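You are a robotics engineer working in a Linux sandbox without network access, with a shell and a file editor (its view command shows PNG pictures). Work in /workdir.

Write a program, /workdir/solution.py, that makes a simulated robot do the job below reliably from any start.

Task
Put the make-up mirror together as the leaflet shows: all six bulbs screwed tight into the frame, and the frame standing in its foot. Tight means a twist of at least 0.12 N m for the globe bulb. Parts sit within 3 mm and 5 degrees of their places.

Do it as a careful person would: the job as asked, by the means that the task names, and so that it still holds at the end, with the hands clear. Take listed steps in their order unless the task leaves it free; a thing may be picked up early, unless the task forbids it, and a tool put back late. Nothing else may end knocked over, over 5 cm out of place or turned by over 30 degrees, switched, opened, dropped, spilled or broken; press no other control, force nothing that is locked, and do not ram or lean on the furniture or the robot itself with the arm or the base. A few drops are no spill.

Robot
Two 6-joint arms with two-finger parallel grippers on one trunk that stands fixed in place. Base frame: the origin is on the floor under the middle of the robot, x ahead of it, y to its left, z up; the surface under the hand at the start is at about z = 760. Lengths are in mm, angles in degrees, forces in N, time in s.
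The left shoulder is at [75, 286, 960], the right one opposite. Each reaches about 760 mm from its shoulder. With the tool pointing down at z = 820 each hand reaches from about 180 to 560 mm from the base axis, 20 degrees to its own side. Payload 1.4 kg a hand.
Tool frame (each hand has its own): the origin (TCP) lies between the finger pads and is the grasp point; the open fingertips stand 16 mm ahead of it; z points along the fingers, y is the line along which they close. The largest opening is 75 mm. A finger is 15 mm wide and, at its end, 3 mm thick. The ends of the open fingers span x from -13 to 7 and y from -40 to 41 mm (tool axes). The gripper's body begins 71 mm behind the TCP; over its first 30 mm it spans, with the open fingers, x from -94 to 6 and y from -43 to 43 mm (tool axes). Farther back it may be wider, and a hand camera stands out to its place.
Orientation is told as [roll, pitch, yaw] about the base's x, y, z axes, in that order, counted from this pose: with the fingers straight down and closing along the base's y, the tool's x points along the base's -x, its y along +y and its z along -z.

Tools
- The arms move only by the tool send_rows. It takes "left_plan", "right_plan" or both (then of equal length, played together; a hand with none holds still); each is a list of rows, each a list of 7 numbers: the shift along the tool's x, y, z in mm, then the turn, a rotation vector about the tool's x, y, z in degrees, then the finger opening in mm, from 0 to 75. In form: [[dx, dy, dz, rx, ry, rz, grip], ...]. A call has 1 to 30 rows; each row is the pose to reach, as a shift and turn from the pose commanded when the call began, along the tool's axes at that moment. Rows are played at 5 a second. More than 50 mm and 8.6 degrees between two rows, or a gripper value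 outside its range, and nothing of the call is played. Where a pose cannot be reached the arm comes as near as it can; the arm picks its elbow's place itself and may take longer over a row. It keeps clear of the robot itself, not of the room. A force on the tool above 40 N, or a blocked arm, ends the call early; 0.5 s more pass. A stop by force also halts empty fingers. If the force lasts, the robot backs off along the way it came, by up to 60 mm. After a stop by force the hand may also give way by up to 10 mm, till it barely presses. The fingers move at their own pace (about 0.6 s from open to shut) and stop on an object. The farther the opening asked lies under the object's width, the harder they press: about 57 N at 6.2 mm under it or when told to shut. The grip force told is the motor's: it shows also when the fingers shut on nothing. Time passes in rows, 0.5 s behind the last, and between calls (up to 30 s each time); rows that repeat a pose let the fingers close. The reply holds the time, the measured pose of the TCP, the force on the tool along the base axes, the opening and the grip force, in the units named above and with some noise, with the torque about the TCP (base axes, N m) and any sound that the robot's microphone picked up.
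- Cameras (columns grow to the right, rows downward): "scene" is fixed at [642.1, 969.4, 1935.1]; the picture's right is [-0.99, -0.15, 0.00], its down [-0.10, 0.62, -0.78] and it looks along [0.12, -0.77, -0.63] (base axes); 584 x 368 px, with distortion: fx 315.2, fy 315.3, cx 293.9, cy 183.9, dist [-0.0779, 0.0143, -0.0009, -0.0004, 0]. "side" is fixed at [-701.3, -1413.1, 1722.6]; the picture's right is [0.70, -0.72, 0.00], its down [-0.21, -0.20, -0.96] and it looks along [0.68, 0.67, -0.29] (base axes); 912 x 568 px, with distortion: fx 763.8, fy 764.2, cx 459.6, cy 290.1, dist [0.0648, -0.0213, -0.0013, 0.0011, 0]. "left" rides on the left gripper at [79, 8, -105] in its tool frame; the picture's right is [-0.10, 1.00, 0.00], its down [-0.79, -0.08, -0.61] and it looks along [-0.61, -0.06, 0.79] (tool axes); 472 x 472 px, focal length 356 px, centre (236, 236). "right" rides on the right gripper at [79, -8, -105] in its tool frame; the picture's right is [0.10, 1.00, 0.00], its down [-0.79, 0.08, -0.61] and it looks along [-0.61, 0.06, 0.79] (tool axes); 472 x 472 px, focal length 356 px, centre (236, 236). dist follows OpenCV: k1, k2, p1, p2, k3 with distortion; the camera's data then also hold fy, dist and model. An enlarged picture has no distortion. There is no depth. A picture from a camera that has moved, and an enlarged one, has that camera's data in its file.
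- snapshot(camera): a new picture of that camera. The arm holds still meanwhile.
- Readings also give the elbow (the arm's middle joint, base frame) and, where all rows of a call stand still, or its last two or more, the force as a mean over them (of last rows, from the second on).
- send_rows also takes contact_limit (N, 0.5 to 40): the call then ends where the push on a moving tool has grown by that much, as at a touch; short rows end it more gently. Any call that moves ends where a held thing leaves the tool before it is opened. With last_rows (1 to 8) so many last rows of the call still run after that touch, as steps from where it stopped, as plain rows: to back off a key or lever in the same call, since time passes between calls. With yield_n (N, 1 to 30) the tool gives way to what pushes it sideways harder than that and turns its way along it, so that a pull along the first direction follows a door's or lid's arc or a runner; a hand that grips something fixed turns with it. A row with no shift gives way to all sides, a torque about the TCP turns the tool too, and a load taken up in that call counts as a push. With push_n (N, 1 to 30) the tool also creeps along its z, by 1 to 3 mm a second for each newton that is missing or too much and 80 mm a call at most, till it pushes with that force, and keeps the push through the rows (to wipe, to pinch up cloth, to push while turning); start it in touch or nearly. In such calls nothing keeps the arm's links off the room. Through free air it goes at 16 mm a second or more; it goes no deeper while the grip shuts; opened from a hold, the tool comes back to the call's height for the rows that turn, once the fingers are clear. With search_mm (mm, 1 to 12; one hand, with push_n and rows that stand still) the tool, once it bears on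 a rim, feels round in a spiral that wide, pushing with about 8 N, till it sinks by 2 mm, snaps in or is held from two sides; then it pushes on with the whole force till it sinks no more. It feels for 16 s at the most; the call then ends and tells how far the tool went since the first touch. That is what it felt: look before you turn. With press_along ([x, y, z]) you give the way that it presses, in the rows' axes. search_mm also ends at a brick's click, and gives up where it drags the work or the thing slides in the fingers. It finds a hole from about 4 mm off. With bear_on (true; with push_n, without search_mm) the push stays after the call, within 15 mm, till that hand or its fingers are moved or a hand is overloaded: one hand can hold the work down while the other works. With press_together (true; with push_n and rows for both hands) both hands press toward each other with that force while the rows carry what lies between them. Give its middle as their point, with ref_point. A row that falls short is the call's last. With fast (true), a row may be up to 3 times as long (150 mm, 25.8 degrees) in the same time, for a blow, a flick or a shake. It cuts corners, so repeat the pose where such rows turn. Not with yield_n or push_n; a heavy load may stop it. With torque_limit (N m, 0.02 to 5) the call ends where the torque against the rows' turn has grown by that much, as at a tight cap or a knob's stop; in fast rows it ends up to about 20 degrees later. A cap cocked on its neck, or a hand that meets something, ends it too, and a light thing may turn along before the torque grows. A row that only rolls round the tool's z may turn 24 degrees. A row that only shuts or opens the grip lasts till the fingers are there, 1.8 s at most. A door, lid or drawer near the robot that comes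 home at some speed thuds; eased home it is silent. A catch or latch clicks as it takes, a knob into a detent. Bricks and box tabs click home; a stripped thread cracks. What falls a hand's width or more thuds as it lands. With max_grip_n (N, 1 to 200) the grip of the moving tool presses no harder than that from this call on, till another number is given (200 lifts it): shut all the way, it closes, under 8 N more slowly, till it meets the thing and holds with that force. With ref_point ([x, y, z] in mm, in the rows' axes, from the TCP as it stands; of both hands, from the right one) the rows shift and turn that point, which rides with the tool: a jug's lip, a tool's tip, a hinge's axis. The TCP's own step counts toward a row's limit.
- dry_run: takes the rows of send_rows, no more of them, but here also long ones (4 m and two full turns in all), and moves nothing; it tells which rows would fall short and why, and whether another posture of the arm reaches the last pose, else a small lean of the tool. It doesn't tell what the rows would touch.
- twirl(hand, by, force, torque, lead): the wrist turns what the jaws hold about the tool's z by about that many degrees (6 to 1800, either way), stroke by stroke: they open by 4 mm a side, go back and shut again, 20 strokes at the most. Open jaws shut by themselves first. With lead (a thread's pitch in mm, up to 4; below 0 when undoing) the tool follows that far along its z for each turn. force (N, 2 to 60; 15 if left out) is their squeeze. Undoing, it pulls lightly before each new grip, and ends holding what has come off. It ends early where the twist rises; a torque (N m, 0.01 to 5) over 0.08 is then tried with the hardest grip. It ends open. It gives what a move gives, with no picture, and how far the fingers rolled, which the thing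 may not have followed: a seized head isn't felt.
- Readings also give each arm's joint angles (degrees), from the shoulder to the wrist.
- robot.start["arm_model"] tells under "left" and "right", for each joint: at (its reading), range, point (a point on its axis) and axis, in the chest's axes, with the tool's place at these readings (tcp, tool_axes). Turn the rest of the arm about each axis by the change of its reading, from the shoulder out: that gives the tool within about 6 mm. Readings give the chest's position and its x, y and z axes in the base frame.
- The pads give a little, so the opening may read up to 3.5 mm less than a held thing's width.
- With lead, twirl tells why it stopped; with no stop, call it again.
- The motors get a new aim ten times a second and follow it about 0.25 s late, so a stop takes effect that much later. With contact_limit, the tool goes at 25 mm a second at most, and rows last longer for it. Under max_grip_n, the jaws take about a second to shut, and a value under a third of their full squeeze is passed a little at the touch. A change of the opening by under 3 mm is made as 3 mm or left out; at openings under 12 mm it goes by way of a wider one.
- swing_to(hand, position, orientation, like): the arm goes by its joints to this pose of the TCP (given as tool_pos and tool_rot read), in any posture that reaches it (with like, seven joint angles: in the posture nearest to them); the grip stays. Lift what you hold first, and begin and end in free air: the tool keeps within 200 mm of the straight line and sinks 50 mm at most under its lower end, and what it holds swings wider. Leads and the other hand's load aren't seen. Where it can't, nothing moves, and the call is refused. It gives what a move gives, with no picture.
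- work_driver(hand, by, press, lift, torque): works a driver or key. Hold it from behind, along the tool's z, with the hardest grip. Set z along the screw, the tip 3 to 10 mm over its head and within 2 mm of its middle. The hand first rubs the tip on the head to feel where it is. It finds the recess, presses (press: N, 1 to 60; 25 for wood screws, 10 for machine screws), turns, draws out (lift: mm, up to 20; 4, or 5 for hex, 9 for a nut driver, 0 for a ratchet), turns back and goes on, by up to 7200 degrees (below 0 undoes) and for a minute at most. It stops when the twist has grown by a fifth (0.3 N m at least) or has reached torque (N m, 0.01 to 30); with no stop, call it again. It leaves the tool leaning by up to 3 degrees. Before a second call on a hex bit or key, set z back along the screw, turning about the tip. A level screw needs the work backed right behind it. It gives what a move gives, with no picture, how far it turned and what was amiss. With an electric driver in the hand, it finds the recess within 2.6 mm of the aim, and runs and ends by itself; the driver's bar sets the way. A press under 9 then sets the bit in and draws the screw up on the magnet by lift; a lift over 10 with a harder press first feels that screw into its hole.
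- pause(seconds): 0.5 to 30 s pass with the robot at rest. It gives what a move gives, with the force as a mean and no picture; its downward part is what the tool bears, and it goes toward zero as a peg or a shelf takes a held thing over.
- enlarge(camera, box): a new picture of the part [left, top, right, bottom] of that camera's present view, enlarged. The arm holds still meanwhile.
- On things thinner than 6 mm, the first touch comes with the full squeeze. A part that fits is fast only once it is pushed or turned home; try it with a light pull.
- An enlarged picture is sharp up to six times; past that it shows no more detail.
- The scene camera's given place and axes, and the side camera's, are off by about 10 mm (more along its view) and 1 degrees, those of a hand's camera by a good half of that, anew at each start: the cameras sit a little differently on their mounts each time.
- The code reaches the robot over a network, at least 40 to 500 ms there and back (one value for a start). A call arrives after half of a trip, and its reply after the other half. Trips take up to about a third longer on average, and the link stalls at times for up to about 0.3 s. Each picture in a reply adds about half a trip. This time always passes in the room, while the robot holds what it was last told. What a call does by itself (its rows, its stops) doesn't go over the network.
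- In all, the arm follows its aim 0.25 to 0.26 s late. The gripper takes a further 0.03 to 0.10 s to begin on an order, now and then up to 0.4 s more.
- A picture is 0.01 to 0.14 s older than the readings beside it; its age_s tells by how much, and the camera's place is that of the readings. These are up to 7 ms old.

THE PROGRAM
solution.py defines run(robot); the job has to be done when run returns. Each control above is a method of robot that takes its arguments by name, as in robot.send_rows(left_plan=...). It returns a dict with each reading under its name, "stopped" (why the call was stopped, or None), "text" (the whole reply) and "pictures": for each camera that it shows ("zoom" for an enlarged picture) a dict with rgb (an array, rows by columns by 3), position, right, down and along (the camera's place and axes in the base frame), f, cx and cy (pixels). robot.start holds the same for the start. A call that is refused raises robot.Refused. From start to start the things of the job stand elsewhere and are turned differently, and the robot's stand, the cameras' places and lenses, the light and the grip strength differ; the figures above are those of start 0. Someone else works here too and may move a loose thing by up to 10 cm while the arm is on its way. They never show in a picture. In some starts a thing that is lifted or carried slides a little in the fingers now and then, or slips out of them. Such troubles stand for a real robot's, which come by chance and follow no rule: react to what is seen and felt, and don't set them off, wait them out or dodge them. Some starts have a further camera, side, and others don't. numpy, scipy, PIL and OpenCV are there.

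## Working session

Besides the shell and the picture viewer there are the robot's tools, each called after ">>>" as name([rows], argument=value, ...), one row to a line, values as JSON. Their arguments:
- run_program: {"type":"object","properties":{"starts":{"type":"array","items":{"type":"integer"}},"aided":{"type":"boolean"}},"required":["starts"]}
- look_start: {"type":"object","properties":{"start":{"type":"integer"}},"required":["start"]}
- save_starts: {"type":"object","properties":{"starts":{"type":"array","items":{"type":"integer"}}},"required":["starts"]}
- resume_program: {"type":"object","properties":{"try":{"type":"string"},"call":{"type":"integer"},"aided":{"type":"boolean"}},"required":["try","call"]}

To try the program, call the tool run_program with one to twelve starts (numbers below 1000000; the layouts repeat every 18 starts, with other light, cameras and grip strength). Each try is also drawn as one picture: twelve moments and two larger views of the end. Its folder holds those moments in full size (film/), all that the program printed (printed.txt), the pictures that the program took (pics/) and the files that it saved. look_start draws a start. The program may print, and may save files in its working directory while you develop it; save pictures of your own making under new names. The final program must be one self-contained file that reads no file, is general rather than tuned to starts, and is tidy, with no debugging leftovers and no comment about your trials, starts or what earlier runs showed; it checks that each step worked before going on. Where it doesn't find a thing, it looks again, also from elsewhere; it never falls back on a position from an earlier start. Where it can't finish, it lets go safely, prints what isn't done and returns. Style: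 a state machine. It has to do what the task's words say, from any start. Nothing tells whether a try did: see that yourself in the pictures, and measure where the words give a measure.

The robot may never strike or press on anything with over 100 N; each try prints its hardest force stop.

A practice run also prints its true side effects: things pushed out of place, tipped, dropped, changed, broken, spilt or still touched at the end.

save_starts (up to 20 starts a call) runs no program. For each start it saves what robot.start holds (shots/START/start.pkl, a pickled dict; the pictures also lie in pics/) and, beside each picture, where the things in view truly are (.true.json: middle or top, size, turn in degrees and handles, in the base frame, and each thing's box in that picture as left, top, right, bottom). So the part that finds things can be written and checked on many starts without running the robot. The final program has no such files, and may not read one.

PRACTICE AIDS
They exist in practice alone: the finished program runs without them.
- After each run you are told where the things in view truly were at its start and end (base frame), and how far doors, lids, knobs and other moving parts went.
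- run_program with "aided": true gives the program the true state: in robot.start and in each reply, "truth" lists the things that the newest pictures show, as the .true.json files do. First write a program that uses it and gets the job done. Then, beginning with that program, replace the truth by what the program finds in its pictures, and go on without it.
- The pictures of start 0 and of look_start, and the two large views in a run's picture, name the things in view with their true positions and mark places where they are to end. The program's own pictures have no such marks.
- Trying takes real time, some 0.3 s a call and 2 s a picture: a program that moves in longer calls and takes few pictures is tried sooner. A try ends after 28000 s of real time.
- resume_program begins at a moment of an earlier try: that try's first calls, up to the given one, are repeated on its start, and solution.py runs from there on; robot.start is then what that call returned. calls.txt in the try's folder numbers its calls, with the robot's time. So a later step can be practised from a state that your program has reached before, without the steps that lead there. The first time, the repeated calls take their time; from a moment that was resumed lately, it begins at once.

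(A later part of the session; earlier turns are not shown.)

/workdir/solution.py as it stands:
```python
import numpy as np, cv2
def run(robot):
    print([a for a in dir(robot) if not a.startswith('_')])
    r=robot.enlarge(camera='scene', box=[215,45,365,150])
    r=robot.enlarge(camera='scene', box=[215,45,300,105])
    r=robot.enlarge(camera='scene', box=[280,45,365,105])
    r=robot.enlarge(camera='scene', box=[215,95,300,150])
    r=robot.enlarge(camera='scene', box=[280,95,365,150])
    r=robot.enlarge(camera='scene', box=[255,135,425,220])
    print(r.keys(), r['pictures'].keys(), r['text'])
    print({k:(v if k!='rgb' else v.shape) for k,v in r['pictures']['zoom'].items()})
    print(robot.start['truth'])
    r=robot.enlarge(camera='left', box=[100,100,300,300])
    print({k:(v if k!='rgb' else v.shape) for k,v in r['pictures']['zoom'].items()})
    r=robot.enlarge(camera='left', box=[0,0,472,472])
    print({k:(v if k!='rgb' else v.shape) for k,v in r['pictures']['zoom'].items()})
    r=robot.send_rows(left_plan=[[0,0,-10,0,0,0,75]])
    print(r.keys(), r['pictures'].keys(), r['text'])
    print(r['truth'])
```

```bash
mkdir -p /workdir/dev; cd /workdir/dev; cat > kin.py <<'E'
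import numpy as np
from scipy.spatial.transform import Rotation

X, Y, Z = np.eye(3)
DOWN = np.diag([-1.0, 1.0, -1.0])           # tool axes (columns) with the fingers straight down
SHOULDER = {'left': np.array([60.0, 300.0, 960.0]), 'right': np.array([60.0, -300.0, 960.0])}
JOINT_LOW = np.array([-148.0, -88.0, 2.0, -88.0, 2.0, -118.0])
JOINT_HIGH = np.array([173.0, 118.0, 175.0, 88.0, 178.0, 118.0])


def unit(v):
    v = np.asarray(v, float)
    return v / np.linalg.norm(v)


def rot(axis, degrees):
    return Rotation.from_rotvec(unit(axis) * np.radians(degrees)).as_matrix()


def rotvec(R):
    return np.degrees(Rotation.from_matrix(R).as_rotvec())


def from_rotvec(v):
    return Rotation.from_rotvec(np.radians(v)).as_matrix()


def pose(R=None, p=None):
    T = np.eye(4)
    if R is not None:
        T[:3, :3] = R
    if p is not None:
        T[:3, 3] = p
    return T


def inv(T):
    return pose(T[:3, :3].T, -T[:3, :3].T @ T[:3, 3])


def apply(T, p):
    return np.asarray(p, float) @ T[:3, :3].T + T[:3, 3]


def mirror_signs(hand):
    return np.array([-1, 1, 1, 1, -1, -1.0]) if hand == 'left' else np.ones(6)


def links(hand, q):
    """Frames of the six joints and of the tool for the joint readings q."""
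    a = (np.asarray(q, float) - [0, 0, 90, 0, 90, 0]) * mirror_signs(hand)
    T, frames = pose(p=SHOULDER[hand]), []
    offsets = [(0, 0, 0), (20, 0, 0), (0, 0, 264), (245, 0, 60), (74, 0, 0), (0, 0, 0)]
    for offset, axis, angle in zip(offsets, (Z, Y, Y, Y, -Z, X), a):
        T = T @ pose(rot(axis, angle), offset)
        frames.append(T)
    frames.append(T @ pose(np.column_stack([-Z, Y, X]), (166.3, 0, -44)))
    return frames


def joints(hand, T):
    """Joint readings that give the tool pose T, or None where it is out of reach."""
    R = T[:3, :3]
    wrist = apply(T, (-44, 0, -166.3)) - SHOULDER[hand]
    yaw = np.arctan2(wrist[1], wrist[0])
    flat = rot(Z, -np.degrees(yaw))
    z = flat @ R[:, 2]
    pitch = np.arctan2(-z[2], z[0])
    if pitch < -np.pi / 2:
        pitch += 2 * np.pi
    side = -np.arcsin(np.clip(z[1], -1, 1))
    r = np.hypot(wrist[0], wrist[1]) - 20 - 74 * np.cos(pitch)
    h = wrist[2] + 74 * np.sin(pitch)
    reach, fore = np.hypot(r, h), np.hypot(245, 60)
    c = (reach ** 2 - 264 ** 2 - fore ** 2) / (2 * 264 * fore)
    if abs(c) > 1:
        return None
    bend = np.arccos(c)
    q2 = np.arctan2(r, h) - np.arctan2(fore * np.sin(bend), 264 + fore * np.cos(bend))
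    q3 = bend - np.arctan2(245, 60)
    x = (rot(Y, np.degrees(pitch)) @ rot(-Z, np.degrees(side))).T @ flat @ R[:, 0]
    roll = np.arctan2(x[1], -x[2])
    return np.degrees([yaw, q2, q3, pitch - q2 - q3, side, roll]) * mirror_signs(hand) + [0, 0, 90, 0, 90, 0]


def margin(hand, T):
    """Degrees left to the nearest joint limit at the tool pose T; negative where it is out of reach."""
    q = joints(hand, T)
    if q is None:
        return -99.0
    return float(min((q - JOINT_LOW).min(), (JOINT_HIGH - q).min(), q[2] - 25))
E
cat > t_kin.py <<'E'
from kin import *
import pickle
np.set_printoptions(precision=1,suppress=True,linewidth=200)
for s in [0,3,11]:
  d=pickle.load(open(f'../shots/{s}/start.pkl','rb'))
  for h in ['left','right']:
    q=np.delete(d[h+'_joint angles'],2)
    T=links(h,q)[-1]
    Rr=Rotation.from_euler('xyz',d[h+'_tool_rot'],degrees=True).as_matrix()@DOWN
    print(T[:3,3],d[h+'_tool_pos'],rotvec(T[:3,:3].T@Rr),joints(h,T)-q)
rng=np.random.default_rng(0)
bad=0
for i in range(500):
    q=rng.uniform([-60,0,30,-80,10,-110],[60,80,150,80,170,110])
    for h in ['left','right']:
        qq=joints(h,links(h,q)[-1])
        if qq is None or abs(qq-q).max()>1e-3: bad+=1
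print(bad)
H=np.column_stack([-Z,Y,X])
# roll range about the bulb axis (+x) for tool tilts alpha
for foot in [(425,80),(475,-70),(475,30),(525,-120),(575,30),(625,-20)]:
  print('foot',foot)
  for z in (850,920,990):
    for dy in (72,-72):
      out=[]
      for h in ['left','right']:
        for al in (0,15,30):
          ok=[r for r in range(-180,180,5) if margin(h,pose(rot(X,r)@rot(Y,al)@H,(foot[0]-42,foot[1]+dy,z)))>3]
          runs=[]
          for r in ok:
              if runs and r-runs[-1][1]==5: runs[-1][1]=r
              else: runs.append([r,r])
          out.append(f'{h[0]}{al}:{runs}')
      print('  ',z,dy,' '.join(out))
E
python3 t_kin.py
```

```text
[262.2  71.6 996.7] [262.2, 71.9, 996.7] [-0.1  0.1 -0. ] [ 0. -0.  0.  0.  0.  0.]
[ 297.4 -150.1  995.3] [297.8, -150.2, 995.3] [ 0.  -0.1  0.1] [ 0. -0. -0.  0.  0.  0.]
[328.3 223.1 995.4] [328.3, 222.7, 995.8] [ 0.1 -0.  -0. ] [ 0. -0.  0.  0.  0.  0.]
[ 275.3 -439.2  992.6] [275.4, -439.0, 992.8] [ 0.1 -0.1  0.1] [-0.  0. -0.  0.  0.  0.]
[205.3 518.1 998.2] [205.3, 518.2, 998.2] [-0.  0.  0.] [-0.  0. -0.  0.  0. -0.]
[272.2  -4.6 995.7] [272.5, -4.6, 996.0] [-0.  -0.1  0. ] [ 0.  0. -0.  0.  0.  0.]
12
foot (425, 80)
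   850 72 l0:[] l15:[[-20, 65]] l30:[[-50, 85]] r0:[[-110, 110]] r15:[[-75, 90]] r30:[[-25, 85]]
   850 -72 l0:[] l15:[[-50, 90]] l30:[[-60, 75]] r0:[] r15:[[-90, 55]] r30:[[-75, 65]]
   920 72 l0:[] l15:[[-55, 80]] l30:[[-70, 85]] r0:[[-110, 110]] r15:[[-75, 100]] r30:[[-20, 95]]
   920 -72 l0:[[-40, 110]] l15:[[-70, 95]] l30:[[-75, 75]] r0:[[-110, 50]] r15:[[-95, 75]] r30:[[-70, 75]]
   990 72 l0:[[-90, 105]] l15:[[-85, 95]] l30:[[-90, 90]] r0:[[-110, 110]] r15:[[-75, 120]] r30:[[-10, 105]]
   990 -72 l0:[[-110, 110]] l15:[[-95, 100]] l30:[[-90, 70]] r0:[[-110, 110]] r15:[[-95, 95]] r30:[[-65, 95]]
foot (475, -70)
   850 72 l0:[[30, 70]] l15:[[-55, 95]] l30:[[-70, 80]] r0:[[-80, -20]] r15:[[-95, 60]] r30:[[-80, 70]]
   850 -72 l0:[[-110, 110]] l15:[[-95, 95]] l30:[[-90, 25]] r0:[] r15:[[-70, 30]] r30:[[-85, 60]]
   920 72 l0:[[-65, 110]] l15:[[-80, 100]] l30:[[-80, 80]] r0:[[-110, 70]] r15:[[-100, 80]] r30:[[-80, 80]]
   920 -72 l0:[[-110, 110]] l15:[[-110, 95]] l30:[[-100, 20]] r0:[] r15:[[-85, 65]] r30:[[-90, 75]]
   990 72 l0:[[-110, 110]] l15:[[-100, 100]] l30:[[-95, 80]] r0:[[-110, 110]] r15:[[-100, 100]] r30:[[-80, 95]]
   990 -72 l0:[[-110, 110]] l15:[[-120, 95]] l30:[[-110, 10]] r0:[[-110, 105]] r15:[[-100, 90]] r30:[[-95, 90]]
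foot (475, 30)
   850 72 l0:[] l15:[[-40, 80]] l30:[[-60, 90]] r0:[[-110, 110]] r15:[[-100, 80]] r30:[[-40, 80]]
   850 -72 l0:[[-30, 110]] l15:[[-65, 100]] l30:[[-75, 75]] r0:[] r15:[[-90, 50]] r30:[[-80, 65]]
   920 72 l0:[[-10, 50]] l15:[[-65, 90]] l30:[[-75, 90]] r0:[[-110, 110]] r15:[[-100, 100]] r30:[[-35, 90]]
   920 -72 l0:[[-110, 110]] l15:[[-85, 100]] l30:[[-85, 75]] r0:[[-105, 45]] r15:[[-95, 75]] r30:[[-80, 80]]
   990 72 l0:[[-110, 110]] l15:[[-95, 100]] l30:[[-90, 90]] r0:[[-110, 110]] r15:[[-100, 120]] r30:[[-25, 105]]
   990 -72 l0:[[-110, 110]] l15:[[-110, 100]] l30:[[-100, 60]] r0:[[-110, 110]] r15:[[-100, 100]] r30:[[-80, 95]]
foot (525, -120)
   850 72 l0:[[-75, 110]] l15:[[-80, 100]] l30:[[-80, 80]] r0:[] r15:[[-95, 60]] r30:[[-90, 70]]
   850 -72 l0:[[-110, 90]] l15:[[-120, 20]] l30:[[-110, 0]] r0:[] r15:[[-65, 40]] r30:[[-85, 65]]
   920 72 l0:[[-110, 110]] l15:[[-95, 100]] l30:[[-90, 80]] r0:[[-110, 70]] r15:[[-105, 80]] r30:[[-95, 85]]
   920 -72 l0:[[-110, 110]] l15:[[-120, 15]] l30:[[-120, -10]] r0:[[-15, -5]] r15:[[-85, 70]] r30:[[-90, 80]]
   990 72 l0:[[-110, 110]] l15:[[-120, 100]] l30:[[-105, 50], [80, 80]] r0:[[-110, 110]] r15:[[-105, 105]] r30:[[-95, 100]]
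   990 -72 l0:[[-110, 110]] l15:[[-120, 5]] l30:[[-125, -15]] r0:[[-110, 110]] r15:[[-105, 95]] r30:[[-95, 95]]
foot (575, 30)
   850 72 l0:[] l15:[[-65, 95]] l30:[[-75, 95]] r0:[[-110, 110]] r15:[[-100, 110]] r30:[[-25, 100]]
   850 -72 l0:[[-110, 110]] l15:[[-90, 105]] l30:[[-90, 95]] r0:[[-110, 40]] r15:[[-105, 75]] r30:[[-95, 80]]
   920 72 l0:[[-80, 110]] l15:[[-85, 105]] l30:[[-90, 100]] r0:[[-110, 110]] r15:[[-100, 120]] r30:[[-15, 110]]
   920 -72 l0:[[-110, 110]] l15:[[-110, 105]] l30:[[-100, 95]] r0:[[-110, 110]] r15:[[-105, 95]] r30:[[-95, 90]]
   990 72 l0:[[-110, 110]] l15:[[-110, 105]] l30:[[-105, 100]] r0:[[-110, 110]] r15:[[-100, 120]] r30:[[-5, 120]]
   990 -72 l0:[[-110, 110]] l15:[[-115, 105]] l30:[[-115, 35], [80, 95]] r0:[[-110, 110]] r15:[[-105, 115]] r30:[[-95, 105]]
foot (625, -20)
   850 72 l0:[[-105, 110]] l15:[[-90, 105]] l30:[[-90, 100]] r0:[[-110, 110]] r15:[[-105, 115]] r30:[[-30, 105]]
   850 -72 l0:[[-110, 110]] l15:[[-115, 65]] l30:[[-115, 10]] r0:[[-110, 65]] r15:[[-105, 80]] r30:[[-100, 90]]
   920 72 l0:[[-110, 110]] l15:[[-105, 105]] l30:[[-100, 100]] r0:[[-110, 110]] r15:[[-105, 115]] r30:[[-25, 115]]
   920 -72 l0:[[-110, 110]] l15:[[-115, 80]] l30:[[-120, 5]] r0:[[-110, 110]] r15:[[-105, 100]] r30:[[-100, 100]]
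   990 72 l0:[[-110, 110]] l15:[[-115, 105]] l30:[[-115, 100]] r0:[[-110, 110]] r15:[[-105, 115]] r30:[[-10, 115]]
   990 -72 l0:[[-110, 110]] l15:[[-115, 45], [100, 105]] l30:[[-120, -10]] r0:[[-110, 110]] r15:[[-105, 115]] r30:[[-100, 110]]
```

```bash
cd /workdir/dev; cat > xlib.py <<'E'
# experiment helpers
import pickle, cv2, time
np.set_printoptions(precision=2,suppress=True,linewidth=200)
class Rig:
    def __init__(s, robot):
        s.r=robot; s.last=dict(robot.start); s.log=[]; s.npic=0
        s.cmd={h:s.read(h) for h in ('left','right')}
        s.grip={h:float(np.clip(robot.start[h+'_opening'],0,75)) for h in s.cmd}
        s.truth=robot.start.get('truth')
    def read(s,h):
        return pose(Rotation.from_euler('xyz',s.last[h+'_tool_rot'],degrees=True).as_matrix()@DOWN,s.last[h+'_tool_pos'])
    def q(s,h): return np.delete(s.last[h+'_joint angles'],2)
    def call(s,name,**kw):
        r=getattr(s.r,name)(**kw)
        s.last.update({k:v for k,v in r.items() if k!='pictures'})
        if 'truth' in r: s.truth=r['truth']
        e={k:v for k,v in s.last.items() if k not in('pictures','arm_model')}
        e['call']=name; e['kw']=kw; e['cmd']={h:s.cmd[h].copy() for h in s.cmd}
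        e['pics']={c:{k:v for k,v in p.items() if k!='rgb'} for c,p in r['pictures'].items()}
        if r['pictures']: s.npic+=1; e['npic']=s.npic
        s.log.append(e)
        return r
    def save(s):
        pickle.dump(s.log,open('log.pkl','wb'))
    def rows(s,h,poses,grip=None,**kw):
        if grip is not None: s.grip[h]=grip
        for i in range(0,len(poses),30):
            part=poses[i:i+30]; Ci=inv(s.cmd[h])
            plan=[[*map(float,(Ci@T)[:3,3]),*map(float,rotvec((Ci@T)[:3,:3])),float(s.grip[h])] for T in part]
            s.cmd[h]=part[-1].copy()
            r=s.call('send_rows',**{h+'_plan':plan},**kw)
            if r['stopped']:
                print('STOP',h,r['stopped']); s.cmd[h]=s.read(h); return r
        return r
    def line(s,A,B,step=30,turn=7,hold=0):
        d=B[:3,3]-A[:3,3]; w=rotvec(B[:3,:3]@A[:3,:3].T)
        n=max(1,int(np.ceil(max(np.linalg.norm(d)/step,np.linalg.norm(w)/turn))))
        return [pose(from_rotvec(w*k/n)@A[:3,:3],A[:3,3]+d*k/n) for k in range(1,n+1)]+[B]*hold
    def go(s,h,T,grip=None,step=30,turn=7,hold=1,**kw):
        if margin(h,T)<0: print('UNREACHABLE',h,joints(h,T))
        return s.rows(h,s.line(s.cmd[h],T,step,turn,hold),grip,**kw)
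    def jgo(s,h,T,grip=None,hold=1,**kw):
        a=joints(h,s.cmd[h]); b=joints(h,T)
        n=1
        while True:
            P=[links(h,a+(b-a)*k/n)[-1] for k in range(n+1)]
            if all(np.linalg.norm(p[:3,3]-q[:3,3])<35 and np.linalg.norm(rotvec(p[:3,:3].T@q[:3,:3]))<8 for p,q in zip(P,P[1:])): break
            n+=1
        return s.rows(h,P[1:]+[T]*hold,grip,**kw)
    def shut(s,h,g,**kw):
        return s.rows(h,[s.cmd[h]],g,**kw)
    def snap(s,c):
        return s.call('snapshot',camera=c)['pictures'][c]
    def zoom(s,c,box):
        return s.call('enlarge',camera=c,box=[int(b) for b in box])['pictures']['zoom']
    def zoom_at(s,c,p,size):
        k=s.r.start['pictures'][c] if c in s.r.start['pictures'] else s.snap(c)
        d=np.array(p)-k['position']; z=d@k['along']
        u=k['cx']+k['f']*(d@k['right'])/z; v=k['cy']+k['f']*(d@k['down'])/z; r=k['f']*size/z/2
        return s.zoom(c,[u-r*1.58,v-r,u+r*1.58,v+r])
    def show(s,h,tag=''):
        M=s.read(h);C=s.cmd[h]
        print(f"{tag} #{len(s.log)} t={s.last['time_s']} {h} pos",M[:3,3],'err',M[:3,3]-C[:3,3],rotvec(M[:3,:3]@C[:3,:3].T),'F',s.last[h+'_ft_force'],'M',s.last[h+'_moment'],'open',s.last[h+'_opening'],s.last[h+'_grasp_force'],'q',s.q(h))
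    def thing(s,name): return [t for t in s.truth if name in t['name']]
def down(p,yaw=0,tilt=0): return pose(rot(Z,yaw)@rot(Y,-tilt)@DOWN,p)
def run(robot):
    g=Rig(robot)
    try: main(g)
    finally: g.save()
E
cat > mk.sh <<'E'
#!/bin/bash
cd /workdir/dev; cat "$@" > ../solution.py; python3 -m py_compile ../solution.py
E
chmod +x mk.sh
cat > e1.py <<'E'
def main(g):
    fr=np.array(g.thing('frame')[0]['centre']); ft=np.array(g.thing('foot')[0]['centre'])
    def look(h,target,dist,yaw,tilt,row=110):
        # put target at image row 'row'
        R=rot(Z,yaw)@rot(Y,-tilt)@DOWN
        a=np.radians(37.7)+np.arctan((row-236)/356)
        p=np.array(target)-R@(np.array([79,0,-105])+dist*np.array([-np.sin(a),0,np.cos(a)]))
        g.jgo(h,pose(R,p),hold=2); g.show(h); g.snap(h)
    h='right'
    look(h,fr,380,0,-10)
    look(h,fr,330,30,0)
    look(h,fr,330,-30,0)
    look(h,fr,330,0,20)
    look(h,fr,330,0,40)
    look(h,fr,330,70,20)
    look(h,ft,300,30,0)
    g.zoom(h,[136,10,336,210])
    look(h,ft,300,30,25)
    g.zoom(h,[136,10,336,210])
    for o in (60,45,34,20,0,75):
        g.shut(h,o); g.snap(h); g.show(h)
    g.jgo(h,down([300,-300,1000]))
    h='left'
    tr=ft+[-60,240,0]
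    look(h,tr,380,0,-10)
    look(h,tr,330,30,0)
    look(h,tr,330,-30,0)
    look(h,tr,330,0,20)
    look(h,tr,330,0,40)
    look(h,ft,300,-30,0)
    g.zoom(h,[136,10,336,210])
    look(h,ft,300,-30,25)
    g.zoom(h,[136,10,336,210])
    for o in (60,45,34,20,0,75):
        g.shut(h,o); g.snap(h); g.show(h)
    g.zoom_at('side',fr,300); g.zoom_at('side',tr,300)
    g.zoom_at('side',g.read('left')[:3,3]+[0,0,100],400)
    g.zoom_at('side',g.read('right')[:3,3]+[0,0,100],400)
E
./mk.sh kin.py xlib.py e1.py
```

```text
(no output)
```

>>> run_program(starts=[0], aided=true)

```text
start 0: the program crashed; ended at 0 s after 0 calls; force stops 0; side effects: none; picture: runs/004_start0/film.png
truly, at the start (base frame, mm): pink mirror frame middle [415.0, -308.0, 818.0], turned 180.0 degrees; globe bulb middle [417.0, 321.0, 782.0], turned 10.0 degrees; globe bulb middle [315.0, 122.0, 783.0], turned -58.0 degrees; globe bulb middle [320.0, 279.0, 785.0], turned 38.0 degrees; globe bulb middle [499.0, 134.0, 783.0], turned 52.0 degrees; globe bulb middle [381.0, -57.0, 786.0], turned 96.0 degrees; globe bulb middle [317.0, -59.0, 786.0], turned -93.0 degrees; mirror kit board middle [415.0, -70.0, 782.0], turned -90.0 degrees; pink mirror foot middle [475.0, -70.0, 785.0], turned -90.0 degrees; mirror kit leaflet middle [643.0, -70.0, 893.0], turned -90.0 degrees
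truly, at the end (base frame, mm): pink mirror frame middle [415.0, -308.0, 818.0], turned 180.0 degrees; globe bulb middle [417.0, 321.0, 782.0], turned 10.0 degrees; globe bulb middle [315.0, 122.0, 783.0], turned -58.0 degrees; globe bulb middle [320.0, 279.0, 785.0], turned 38.0 degrees; globe bulb middle [499.0, 134.0, 783.0], turned 52.0 degrees; globe bulb middle [381.0, -57.0, 786.0], turned 96.0 degrees; globe bulb middle [317.0, -59.0, 786.0], turned -93.0 degrees; mirror kit board middle [415.0, -70.0, 782.0], turned -90.0 degrees; pink mirror foot middle [475.0, -70.0, 785.0], turned -90.0 degrees; mirror kit leaflet middle [643.0, -70.0, 893.0], turned -90.0 degrees
Traceback (most recent call last):
  File "solution.py", line 159, in run
    try: main(g)
         ~~~~^^^
  File "solution.py", line 170, in main
    look(h,fr,380,0,-10)
    ~~~~^^^^^^^^^^^^^^^^
  File "solution.py", line 168, in look
    g.jgo(h,pose(R,p),hold=2); g.show(h); g.snap(h)
    ~~~~~^^^^^^^^^^^^^^^^^^^^
  File "solution.py", line 137, in jgo
    P=[links(h,a+(b-a)*k/n)[-1] for k in range(n+1)]
                  ~^~
TypeError: unsupported operand type(s) for -: 'NoneType' and 'float'
```

```bash
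cd /workdir/dev; cat > mock.py <<'E'
import sys,pickle,json,runpy,os
from kin import *
class Mock:
    class Refused(Exception): pass
    def __init__(s,n):
        s.start=pickle.load(open(f'/workdir/shots/{n}/start.pkl','rb'))
        seen={}
        for c in s.start['pictures']:
            for t in json.load(open(f'/workdir/shots/{n}/pics/000_{c}.true.json'))['things']: seen[(t['name'],tuple(t['centre']))]=t
        s.start['truth']=list(seen.values())
        s.st={k:v for k,v in s.start.items() if k!='arm_model'}
        s.T={h:pose(Rotation.from_euler('xyz',s.st[h+'_tool_rot'],degrees=True).as_matrix()@DOWN,s.st[h+'_tool_pos']) for h in('left','right')}
    def rep(s,pics={}):
        for h,T in s.T.items():
            s.st[h+'_tool_pos']=list(T[:3,3]); s.st[h+'_tool_rot']=list(Rotation.from_matrix(T[:3,:3]@DOWN.T).as_euler('xyz',degrees=True))
            q=joints(h,T)
            if q is not None: s.st[h+'_joint angles']=list(np.insert(q,2,0))
        return {**s.st,'pictures':pics}
    def send_rows(s,left_plan=None,right_plan=None,**kw):
        for h,pl in(('left',left_plan),('right',right_plan)):
            if pl:
                assert len(pl)<=30
                T0=s.T[h]
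                for r in pl:
                    T=T0@pose(from_rotvec(r[3:6]),r[:3])
                    if margin(h,T)<0: print('MOCK unreachable',h,T[:3,3],joints(h,T))
                    s.T[h]=T; s.st[h+'_opening']=r[6]
        return s.rep()
    def snapshot(s,camera): return s.rep({camera:s.start['pictures'][camera]})
    def enlarge(s,camera,box): return s.rep({'zoom':s.start['pictures'][camera]})
    def pause(s,**k): return s.rep()
    def twirl(s,**k): return s.rep()
os.chdir('/workdir/tmp')
runpy.run_path('/workdir/solution.py')['run'](Mock(int(sys.argv[1])))
E
sed -i 's/look(h,fr,380,0,-10)/look(h,fr,330,0,0)/; s/look(h,tr,380,0,-10)/look(h,tr,330,0,0)/' e1.py
./mk.sh kin.py xlib.py e1.py; python3 mock.py 0 | cut -c1-220
```

```text
MOCK unreachable right [ 382.08 -276.7  1022.58] [ 3.61 22.6  67.59 89.77 89.93  3.61]
MOCK unreachable right [ 390.88 -308.   1026.47] [-1.22 25.1  63.1  91.81 90.   -1.22]
MOCK unreachable right [ 390.88 -308.   1026.47] [-1.22 25.1  63.1  91.81 90.   -1.22]
MOCK unreachable right [ 390.88 -308.   1026.47] [-1.22 25.1  63.1  91.81 90.   -1.22]
 #1 t=0.0 right pos [ 390.88 -308.   1026.47] err [0. 0. 0.] [0. 0. 0.] F [0.4, 0.0, 0.6] M [0.04, -0.01, 0.02] open 74.9 0.0 q [-1.22 25.1  63.1  91.81 90.   -1.22]
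MOCK unreachable right [ 390.62 -311.25 1026.48] [-0.84 24.91 63.37 91.72 90.   -8.34]
MOCK unreachable right [ 391.08 -314.4  1026.48] [ -0.46  24.72  63.64  91.64  90.   -15.46]
MOCK unreachable right [ 392.26 -317.37 1026.48] [ -0.08  24.53  63.91  91.55  90.   -22.58]
MOCK unreachable right [ 394.11 -320.06 1026.47] [  0.3   24.35  64.19  91.47  90.   -29.7 ]
MOCK unreachable right [ 394.11 -320.06 1026.47] [  0.3   24.35  64.19  91.47  90.   -29.7 ]
MOCK unreachable right [ 394.11 -320.06 1026.47] [  0.3   24.35  64.19  91.47  90.   -29.7 ]
 #3 t=0.0 right pos [ 394.11 -320.06 1026.47] err [0. 0. 0.] [0. 0. 0.] F [0.4, 0.0, 0.6] M [0.04, -0.01, 0.02] open 74.9 0.0 q [  0.3   24.35  64.19  91.47  90.   -29.7 ]
MOCK unreachable right [ 391.62 -317.38 1026.47] [ -0.08  24.36  64.17  91.47  90.   -22.58]
MOCK unreachable right [ 389.81 -314.42 1026.47] [ -0.47  24.38  64.14  91.48  90.   -15.47]
MOCK unreachable right [ 388.72 -311.26 1026.47] [-0.85 24.39 64.12 91.49 90.   -8.35]
MOCK unreachable right [ 388.35 -308.   1026.47] [-1.23 24.4  64.1  91.49 90.   -1.23]
MOCK unreachable right [ 388.72 -304.74 1026.47] [-1.61 24.42 64.08 91.5  90.    5.89]
MOCK unreachable right [ 389.81 -301.58 1026.47] [-1.99 24.43 64.06 91.51 90.   13.01]
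MOCK unreachable right [ 391.62 -298.62 1026.47] [-2.38 24.45 64.04 91.51 90.   20.12]
MOCK unreachable right [ 394.11 -295.94 1026.47] [-2.76 24.46 64.02 91.52 90.   27.24]
MOCK unreachable right [ 394.11 -295.94 1026.47] [-2.76 24.46 64.02 91.52 90.   27.24]
MOCK unreachable right [ 394.11 -295.94 1026.47] [-2.76 24.46 64.02 91.52 90.   27.24]
 #5 t=0.0 right pos [ 394.11 -295.94 1026.47] err [0. 0. 0.] [ 0.  0. -0.] F [0.4, 0.0, 0.6] M [0.04, -0.01, 0.02] open 74.9 0.0 q [-2.76 24.46 64.02 91.52 90.   27.24]
 #7 t=0.0 right pos [ 321.03 -308.   1005.65] err [0. 0. 0.] [ 0.  0. -0.] F [0.4, 0.0, 0.6] M [0.04, -0.01, 0.02] open 74.9 0.0 q [ -1.87 -11.01 108.54  62.48  89.36  -1.75]
 #9 t=0.0 right pos [ 262.52 -308.    962.19] err [-0.  0.  0.] [ 0.  0. -0.] F [0.4, 0.0, 0.6] M [0.04, -0.01, 0.02] open 74.9 0.0 q [ -3.54 -45.54 142.54  43.05  87.73  -2.71]
 #11 t=0.0 right pos [ 382.86 -396.3  1005.65] err [-0.  0.  0.] [-0.  0. -0.] F [0.4, 0.0, 0.6] M [0.04, -0.01, 0.02] open 74.9 0.0 q [-19.25  14.54  81.15  84.04  70.   -89.2 ]Traceback (most recent call last):
  File "/workdir/dev/mock.py", line 34, in <module>
    runpy.run_path('/workdir/solution.py')['run'](Mock(int(sys.argv[1])))
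    ~~~~~~~~~~~~~~~~~~~~~~~~~~~~~~~~~~~~~~~~~~~~~^^^^^^^^^^^^^^^^^^^^^^^^
  File "/workdir/solution.py", line 159, in run
    try: main(g)
         ~~~~^^^
  File "/workdir/solution.py", line 176, in main
    look(h,ft,300,30,0)
    ~~~~^^^^^^^^^^^^^^^
  File "/workdir/solution.py", line 168, in look
    g.jgo(h,pose(R,p),hold=2); g.show(h); g.snap(h)
    ~~~~~^^^^^^^^^^^^^^^^^^^^
  File "/workdir/solution.py", line 137, in jgo
    P=[links(h,a+(b-a)*k/n)[-1] for k in range(n+1)]
                  ~^~
TypeError: unsupported operand type(s) for -: 'NoneType' and 'float'
```

```bash
cd /workdir/dev; python3 - <<'E'
s=open('e1.py').read()
s=s.replace("""        R=rot(Z,yaw)@rot(Y,-tilt)@DOWN
        a=np.radians(37.7)+np.arctan((row-236)/356)
        p=np.array(target)-R@(np.array([79,0,-105])+dist*np.array([-np.sin(a),0,np.cos(a)]))
""","""        while True:
            R=rot(Z,yaw)@rot(Y,-tilt)@DOWN
            a=np.radians(37.7)+np.arctan((row-236)/356)
            p=np.array(target)-R@(np.array([79,0,-105])+dist*np.array([-np.sin(a),0,np.cos(a)]))
            if margin(h,pose(R,p))>4: break
            tilt+=3
""").replace("look(h,ft,300,30,0)","look(h,ft,260,30,0)").replace("look(h,ft,300,-30,0)","look(h,ft,260,-30,0)")
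open('e1.py','w').write(s)
E
./mk.sh kin.py xlib.py e1.py; python3 mock.py 0 | cut -c1-220 | awk '{print substr($0,1,60), substr($0,index($0," q "))}'
```

```text
 #1 t=0.0 right pos [ 369.22 -308.   1022.81] err [0. 0. 0.]  q [-1.37 13.27 79.18 81.55 89.86 -1.36]
 #3 t=0.0 right pos [ 375.35 -330.89 1022.81] err [0. 0. 0.]  q [ -3.    14.27  77.91  82.79  86.74 -32.85]
 #5 t=0.0 right pos [ 375.35 -285.11 1022.81] err [0. 0. 0.]  q [ 0.29 14.11 78.11 82.59 93.02 30.15]
 #7 t=0.0 right pos [ 321.03 -308.   1005.65] err [0. 0. 0.]  q [ -1.87 -11.01 108.54  62.48  89.36  -1.75]
 #9 t=0.0 right pos [ 262.52 -308.    962.19] err [-0.  0.    q [ -3.54 -45.54 142.54  43.05  87.73  -2.71]
 #11 t=0.0 right pos [ 379.55 -405.41 1000.48] err [-0.  0.   q [-22.42  14.8   82.24  83.98  67.02 -92.63]
 #13 t=0.0 right pos [460.21 -78.54 925.97] err [-0. -0.  0.  q [29.02 52.09 40.86 81.05 89.9  -0.98]
 #16 t=0.0 right pos [ 397.55 -114.71  941.88] err [-0.  0.   q [ 28.66  11.88 101.02  42.1   89.43  -1.22]
 #20 t=0.0 right pos [ 397.55 -114.71  941.88] err [-0.  0.   q [ 28.66  11.88 101.02  42.1   89.43  -1.22]
 #22 t=0.0 right pos [ 397.55 -114.71  941.88] err [-0.  0.   q [ 28.66  11.88 101.02  42.1   89.43  -1.22]
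 #24 t=0.0 right pos [ 397.55 -114.71  941.88] err [-0.  0.   q [ 28.66  11.88 101.02  42.1   89.43  -1.22]
 #26 t=0.0 right pos [ 397.55 -114.71  941.88] err [-0.  0.   q [ 28.66  11.88 101.02  42.1   89.43  -1.22]
 #28 t=0.0 right pos [ 397.55 -114.71  941.88] err [-0.  0.   q [ 28.66  11.88 101.02  42.1   89.43  -1.22]
 #30 t=0.0 right pos [ 397.55 -114.71  941.88] err [-0.  0.   q [ 28.66  11.88 101.02  42.1   89.43  -1.22]
 #32 t=0.0 left pos [380.   170.   991.93] err [0. 0. 0.] [-  q [20.1  23.29 73.24 80.65 91.03 20.07]
 #34 t=0.0 left pos [384.69 152.5  991.93] err [ 0.  0. -0.]  q [20.09 23.57 72.84 81.67 92.3  50.05]
 #36 t=0.0 left pos [384.69 187.5  991.93] err [ 0.  0. -0.]  q [20.12 23.25 73.3  80.49 89.49 -9.87]
 #38 t=0.0 left pos [321.03 170.   972.65] err [ 0.  0. -0.]  q [ 27.9   -3.68 109.49  56.35  99.21  26.45]
 #40 t=0.0 left pos [262.52 170.   929.19] err [ 0.  0. -0.]  q [ 45.15 -27.63 141.75  35.27 117.11  37.6 ]
 #42 t=0.0 left pos [435.15 -46.99 919.34] err [ 0.  0. -0.]  q [43.01 52.98 41.04 68.42 93.99 12.39]
 #45 t=0.0 left pos [397.55 -25.29 941.88] err [ 0.  0. -0.]  q [44.89 31.21 74.17 50.36 96.24 13.55]
 #49 t=0.0 left pos [397.55 -25.29 941.88] err [ 0.  0. -0.]  q [44.89 31.21 74.17 50.36 96.24 13.55]
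 #51 t=0.0 left pos [397.55 -25.29 941.88] err [ 0.  0. -0.]  q [44.89 31.21 74.17 50.36 96.24 13.55]
 #53 t=0.0 left pos [397.55 -25.29 941.88] err [ 0.  0. -0.]  q [44.89 31.21 74.17 50.36 96.24 13.55]
 #55 t=0.0 left pos [397.55 -25.29 941.88] err [ 0.  0. -0.]  q [44.89 31.21 74.17 50.36 96.24 13.55]
 #57 t=0.0 left pos [397.55 -25.29 941.88] err [ 0.  0. -0.]  q [44.89 31.21 74.17 50.36 96.24 13.55]
 #59 t=0.0 left pos [397.55 -25.29 941.88] err [ 0.  0. -0.]  q [44.89 31.21 74.17 50.36 96.24 13.55]
```

>>> run_program(starts=[0], aided=true)

```text
start 0: the program ran to its end; ended at 56 s after 63 calls; force stops 0; side effects: none; picture: runs/005_start0/film.png
truly, at the start (base frame, mm): pink mirror frame middle [415.0, -308.0, 818.0], turned 180.0 degrees; globe bulb middle [417.0, 321.0, 782.0], turned 10.0 degrees; globe bulb middle [315.0, 122.0, 783.0], turned -58.0 degrees; globe bulb middle [320.0, 279.0, 785.0], turned 38.0 degrees; globe bulb middle [499.0, 134.0, 783.0], turned 52.0 degrees; globe bulb middle [381.0, -57.0, 786.0], turned 96.0 degrees; globe bulb middle [317.0, -59.0, 786.0], turned -93.0 degrees; mirror kit board middle [415.0, -70.0, 782.0], turned -90.0 degrees; pink mirror foot middle [475.0, -70.0, 785.0], turned -90.0 degrees; mirror kit leaflet middle [643.0, -70.0, 893.0], turned -90.0 degrees
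truly, at the end (base frame, mm): pink mirror frame middle [415.0, -308.0, 818.0], turned 180.0 degrees; globe bulb middle [417.0, 321.0, 782.0], turned 10.0 degrees; globe bulb middle [315.0, 122.0, 783.0], turned -58.0 degrees; globe bulb middle [320.0, 279.0, 785.0], turned 38.0 degrees; globe bulb middle [499.0, 134.0, 783.0], turned 52.0 degrees; globe bulb middle [381.0, -57.0, 786.0], turned 96.0 degrees; globe bulb middle [317.0, -59.0, 786.0], turned -93.0 degrees; mirror kit board middle [415.0, -70.0, 782.0], turned -90.0 degrees; pink mirror foot middle [475.0, -70.0, 785.0], turned -90.0 degrees; mirror kit leaflet middle [643.0, -70.0, 893.0], turned -90.0 degrees; lipstick cap middle [787.0, -69.0, 816.0], turned 172.0 degrees; lipstick cap middle [788.0, -44.0, 806.0], turned 174.0 degrees; eye pencil middle [769.0, -168.0, 835.0], turned -89.0 degrees; lipstick cap middle [812.0, -47.0, 808.0], turned 169.0 degrees; lip crayon middle [794.0, -167.0, 827.0], turned -91.0 degrees
3.7 q [28.3 13.7 99.1 43.9 88.6 -1.4]
 #30 t=28.4 right pos [ 399.  -114.3  939.1] err [ 1.45  0.41 -2.78] [-0.25  1.71  0.19] F [1.7, 1.2, -0.1] M [0.07, -0.02, -0.03] open 74.9 0.1 q [28.3 13.7 99.1 43.9 88.6 -1.5]
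 #32 t=32.9 left pos [377.  168.7 992.3] err [-3.   -1.3   0.37] [-0.2  -0.2   0.49] F [-6.0, 1.9, -2.7] M [-0.04, -0.04, 0.07] open 74.9 0.0 q [20.4 22.4 74.3 80.2 90.9 20.8]
 #34 t=35.0 left pos [383.1 152.2 992.3] err [-1.59 -0.3   0.37] [-0.3  -0.28 -0.62] F [-3.9, 0.9, -2.9] M [-0.04, -0.02, -0.05] open 74.9 0.0 q [20.2 22.9 73.7 81.1 92.1 49.6]
 #36 t=37.8 left pos [382.8 188.9 992.9] err [-1.89  1.4   0.97] [0.46 0.2  0.21] F [-1.9, 0.2, -0.6] M [0.03, 0.02, 0.06] open 74.9 0.1 q [20.1 23.1 73.4 80.9 89.8 -9.6]
 #38 t=40.1 left pos [321.4 170.5 971.9] err [ 0.37  0.5  -0.75] [-0.09  0.8  -0.43] F [4.0, -1.7, 1.2] M [0.0, 0.09, -0.02] open 74.9 0.0 q [ 27.5  -3.1 109.   56.8  98.6  25.8]
 #40 t=42.0 left pos [263.2 169.7 929.9] err [ 0.68 -0.3   0.71] [ 0.16  0.5  -0.17] F [2.7, -2.9, 2.5] M [0.05, 0.05, -0.05] open 74.9 0.1 q [ 44.8 -27.2 141.2  35.7 116.7  37.3]
 #42 t=45.4 left pos [434.4 -49.2 924.6] err [-0.75 -2.21  5.26] [-0.63 -0.91  0.37] F [-6.8, 5.1, -2.7] M [-0.03, -0.08, 0.07] open 74.9 0.0 q [43.3 51.6 42.6 67.2 94.3 12.9]
 #45 t=47.3 left pos [398.6 -25.  938.6] err [ 1.05  0.29 -3.28] [ 0.17  0.48 -0.04] F [-2.2, 4.1, -2.7] M [-0.1, -0.03, -0.04] open 74.9 0.1 q [44.7 31.8 73.9 50.5 96.  13.4]
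 #49 t=48.7 left pos [398.1 -25.3 938.8] err [ 0.55 -0.01 -3.08] [ 0.2   0.35 -0.2 ] F [-0.2, 1.0, -1.2] M [-0.03, 0.02, -0.01] open 60.2 0.3 q [44.8 31.8 73.9 50.5 96.1 13.4]
 #51 t=50.0 left pos [398.3 -25.5 938.5] err [ 0.75 -0.21 -3.38] [ 0.15  0.26 -0.2 ] F [4.0, -3.0, 1.0] M [-0.03, -0.01, 0.0] open 45.1 0.1 q [44.8 31.8 74.  50.3 96.  13.4]
 #53 t=51.4 left pos [398.1 -25.4 938.4] err [ 0.55 -0.11 -3.48] [ 0.36  0.26 -0.12] F [0.7, -1.0, -1.7] M [-0.02, 0.03, -0.01] open 33.9 0.1 q [44.9 31.8 74.  50.3 96.2 13.4]
 #55 t=52.7 left pos [398.1 -25.4 938.4] err [ 0.55 -0.11 -3.48] [ 0.2   0.35 -0.2 ] F [1.8, -1.4, 0.2] M [0.0, -0.03, 0.03] open 19.8 0.1 q [44.8 31.7 74.1 50.3 96.  13.4]
 #57 t=53.9 left pos [398.  -25.7 938.6] err [ 0.45 -0.41 -3.28] [ 0.31  0.17 -0.12] F [1.3, 0.3, -0.1] M [-0.01, 0.0, -0.01] open 0.0 43.6 q [44.9 31.7 74.  50.3 96.2 13.4]
 #59 t=55.4 left pos [397.9 -25.7 938.6] err [ 0.35 -0.41 -3.28] [ 0.44  0.21 -0.17] F [-1.2, 2.3, -1.9] M [-0.06, -0.04, 0.0] open 74.9 0.0 q [44.9 31.7 74.  50.4 96.3 13.4]
```

```bash
cd /workdir; ls runs/005_start0 runs/005_start0/pics | grep -v json | tr '\n' ' '; cat > dev/sheet.py <<'E'
import sys,cv2,numpy as np,os
def sheet(files,out,cols=3,size=None):
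    ims=[cv2.imread(f) if isinstance(f,str) else f for f in files]
    if size: ims=[cv2.resize(i,(size,int(i.shape[0]*size/i.shape[1])),interpolation=cv2.INTER_AREA if i.shape[1]>size else cv2.INTER_CUBIC) for i in ims]
    for i,f in zip(ims,files):
        if isinstance(f,str): cv2.putText(i,os.path.basename(f)[:-4],(3,14),0,0.5,(0,255,255),1)
    H=max(i.shape[0] for i in ims);W=max(i.shape[1] for i in ims)
    ims=[np.pad(i,((0,H-i.shape[0]),(0,W-i.shape[1]),(0,0))) for i in ims]
    while len(ims)%cols: ims.append(np.zeros_like(ims[0]))
    cv2.imwrite(out,np.vstack([np.hstack(ims[i:i+cols]) for i in range(0,len(ims),cols)]))
if __name__=='__main__':
    sheet(sys.argv[3:],'/workdir/tmp/a.png',int(sys.argv[1]),int(sys.argv[2]))
E
cd runs/005_start0/pics; python3 /workdir/dev/sheet.py 4 0 00[1-9]_*.png 010_*.png 013_*.png 015_*.png
```

```text
runs/005_start0: calls.txt film film.png log.pkl pics printed.txt solution.py  runs/005_start0/pics: 000_left.png 000_right.png 000_scene.png 000_side.png 002_right.png 004_right.png 007_right.png 009_right.png 011_right.png 014_right.png 016_right.png 017_zoom.png 020_right.png 021_zoom.png 023_right.png 025_right.png 027_right.png 030_right.png 032_right.png 034_right.png 038_left.png 040_left.png 043_left.png 045_left.png 047_left.png 050_left.png 051_zoom.png 053_left.png 054_zoom.png 056_left.png 058_left.png 061_left.png 063_left.png 065_left.png 067_left.png 068_zoom.png 069_zoom.png 070_zoom.png 071_zoom.png [ WARN:0@0.066] global loadsave.cpp:275 findDecoder imread_('010_*.png'): can't open/read file: check file path/integrity
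[ WARN:0@0.066] global loadsave.cpp:275 findDecoder imread_('013_*.png'): can't open/read file: check file path/integrity
[ WARN:0@0.066] global loadsave.cpp:275 findDecoder imread_('015_*.png'): can't open/read file: check file path/integrity
Traceback (most recent call last):
  File "/workdir/dev/sheet.py", line 12, in <module>
    sheet(sys.argv[3:],'/workdir/tmp/a.png',int(sys.argv[1]),int(sys.argv[2]))
    ~~~~~^^^^^^^^^^^^^^^^^^^^^^^^^^^^^^^^^^^^^^^^^^^^^^^^^^^^^^^^^^^^^^^^^^^^^
  File "/workdir/dev/sheet.py", line 7, in sheet
    H=max(i.shape[0] for i in ims);W=max(i.shape[1] for i in ims)
  File "/workdir/dev/sheet.py", line 7, in <genexpr>
    H=max(i.shape[0] for i in ims);W=max(i.shape[1] for i in ims)
          ^^^^^^^
AttributeError: 'NoneType' object has no attribute 'shape'
```

View /workdir/tmp/a.png

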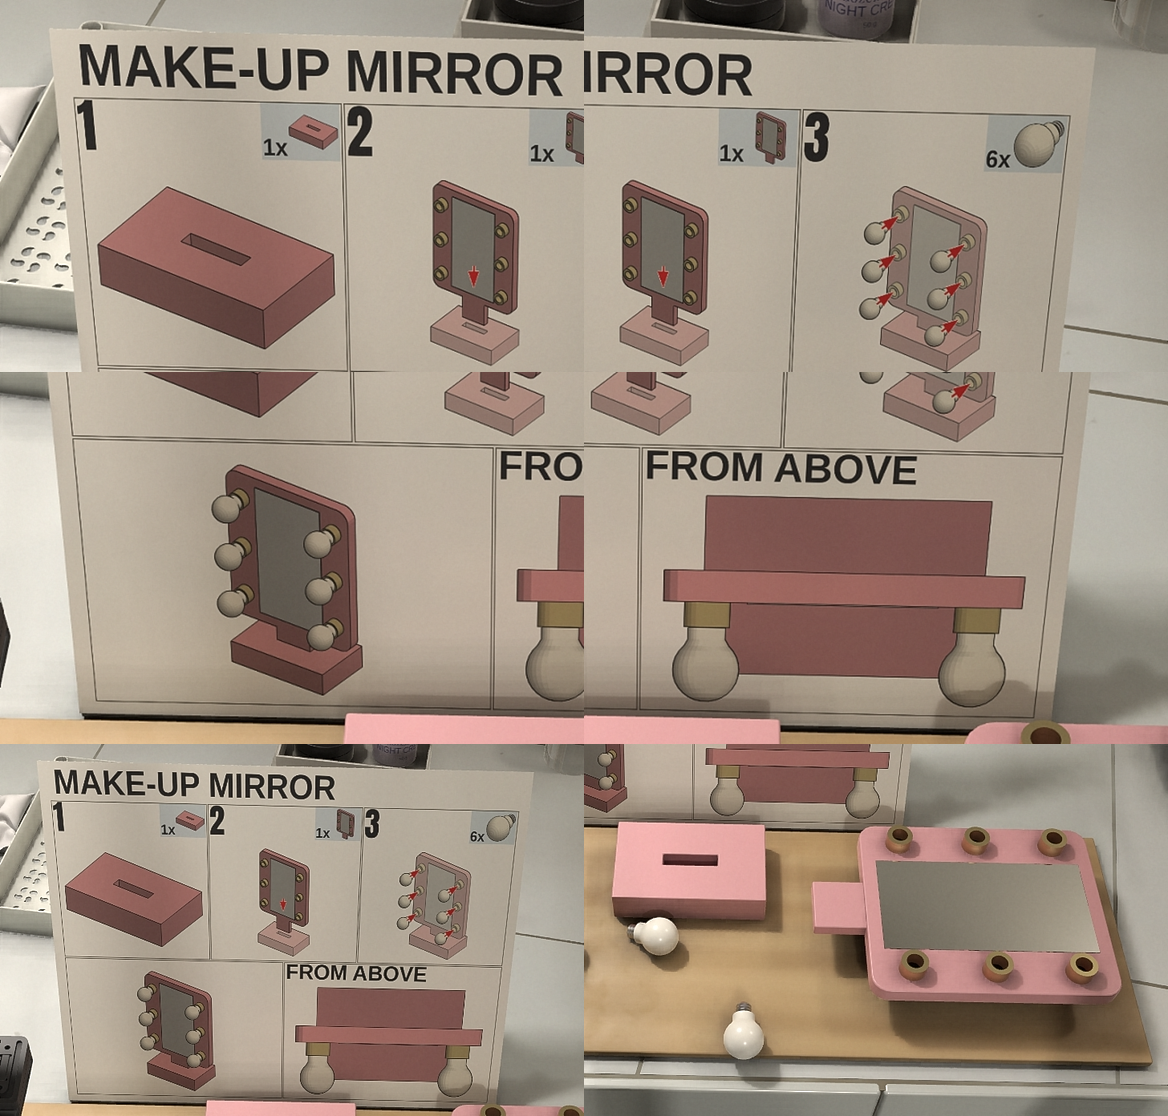

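```bash
cd /workdir/runs/005_start0/pics; python3 /workdir/dev/sheet.py 4 0 002_*.png 004_*.png 007*.png 009*.png 011*.png 014*.png 016*.png 017*.png 020*.png 021*.png 027*.png 032*.png
```

```text
(no output)
```

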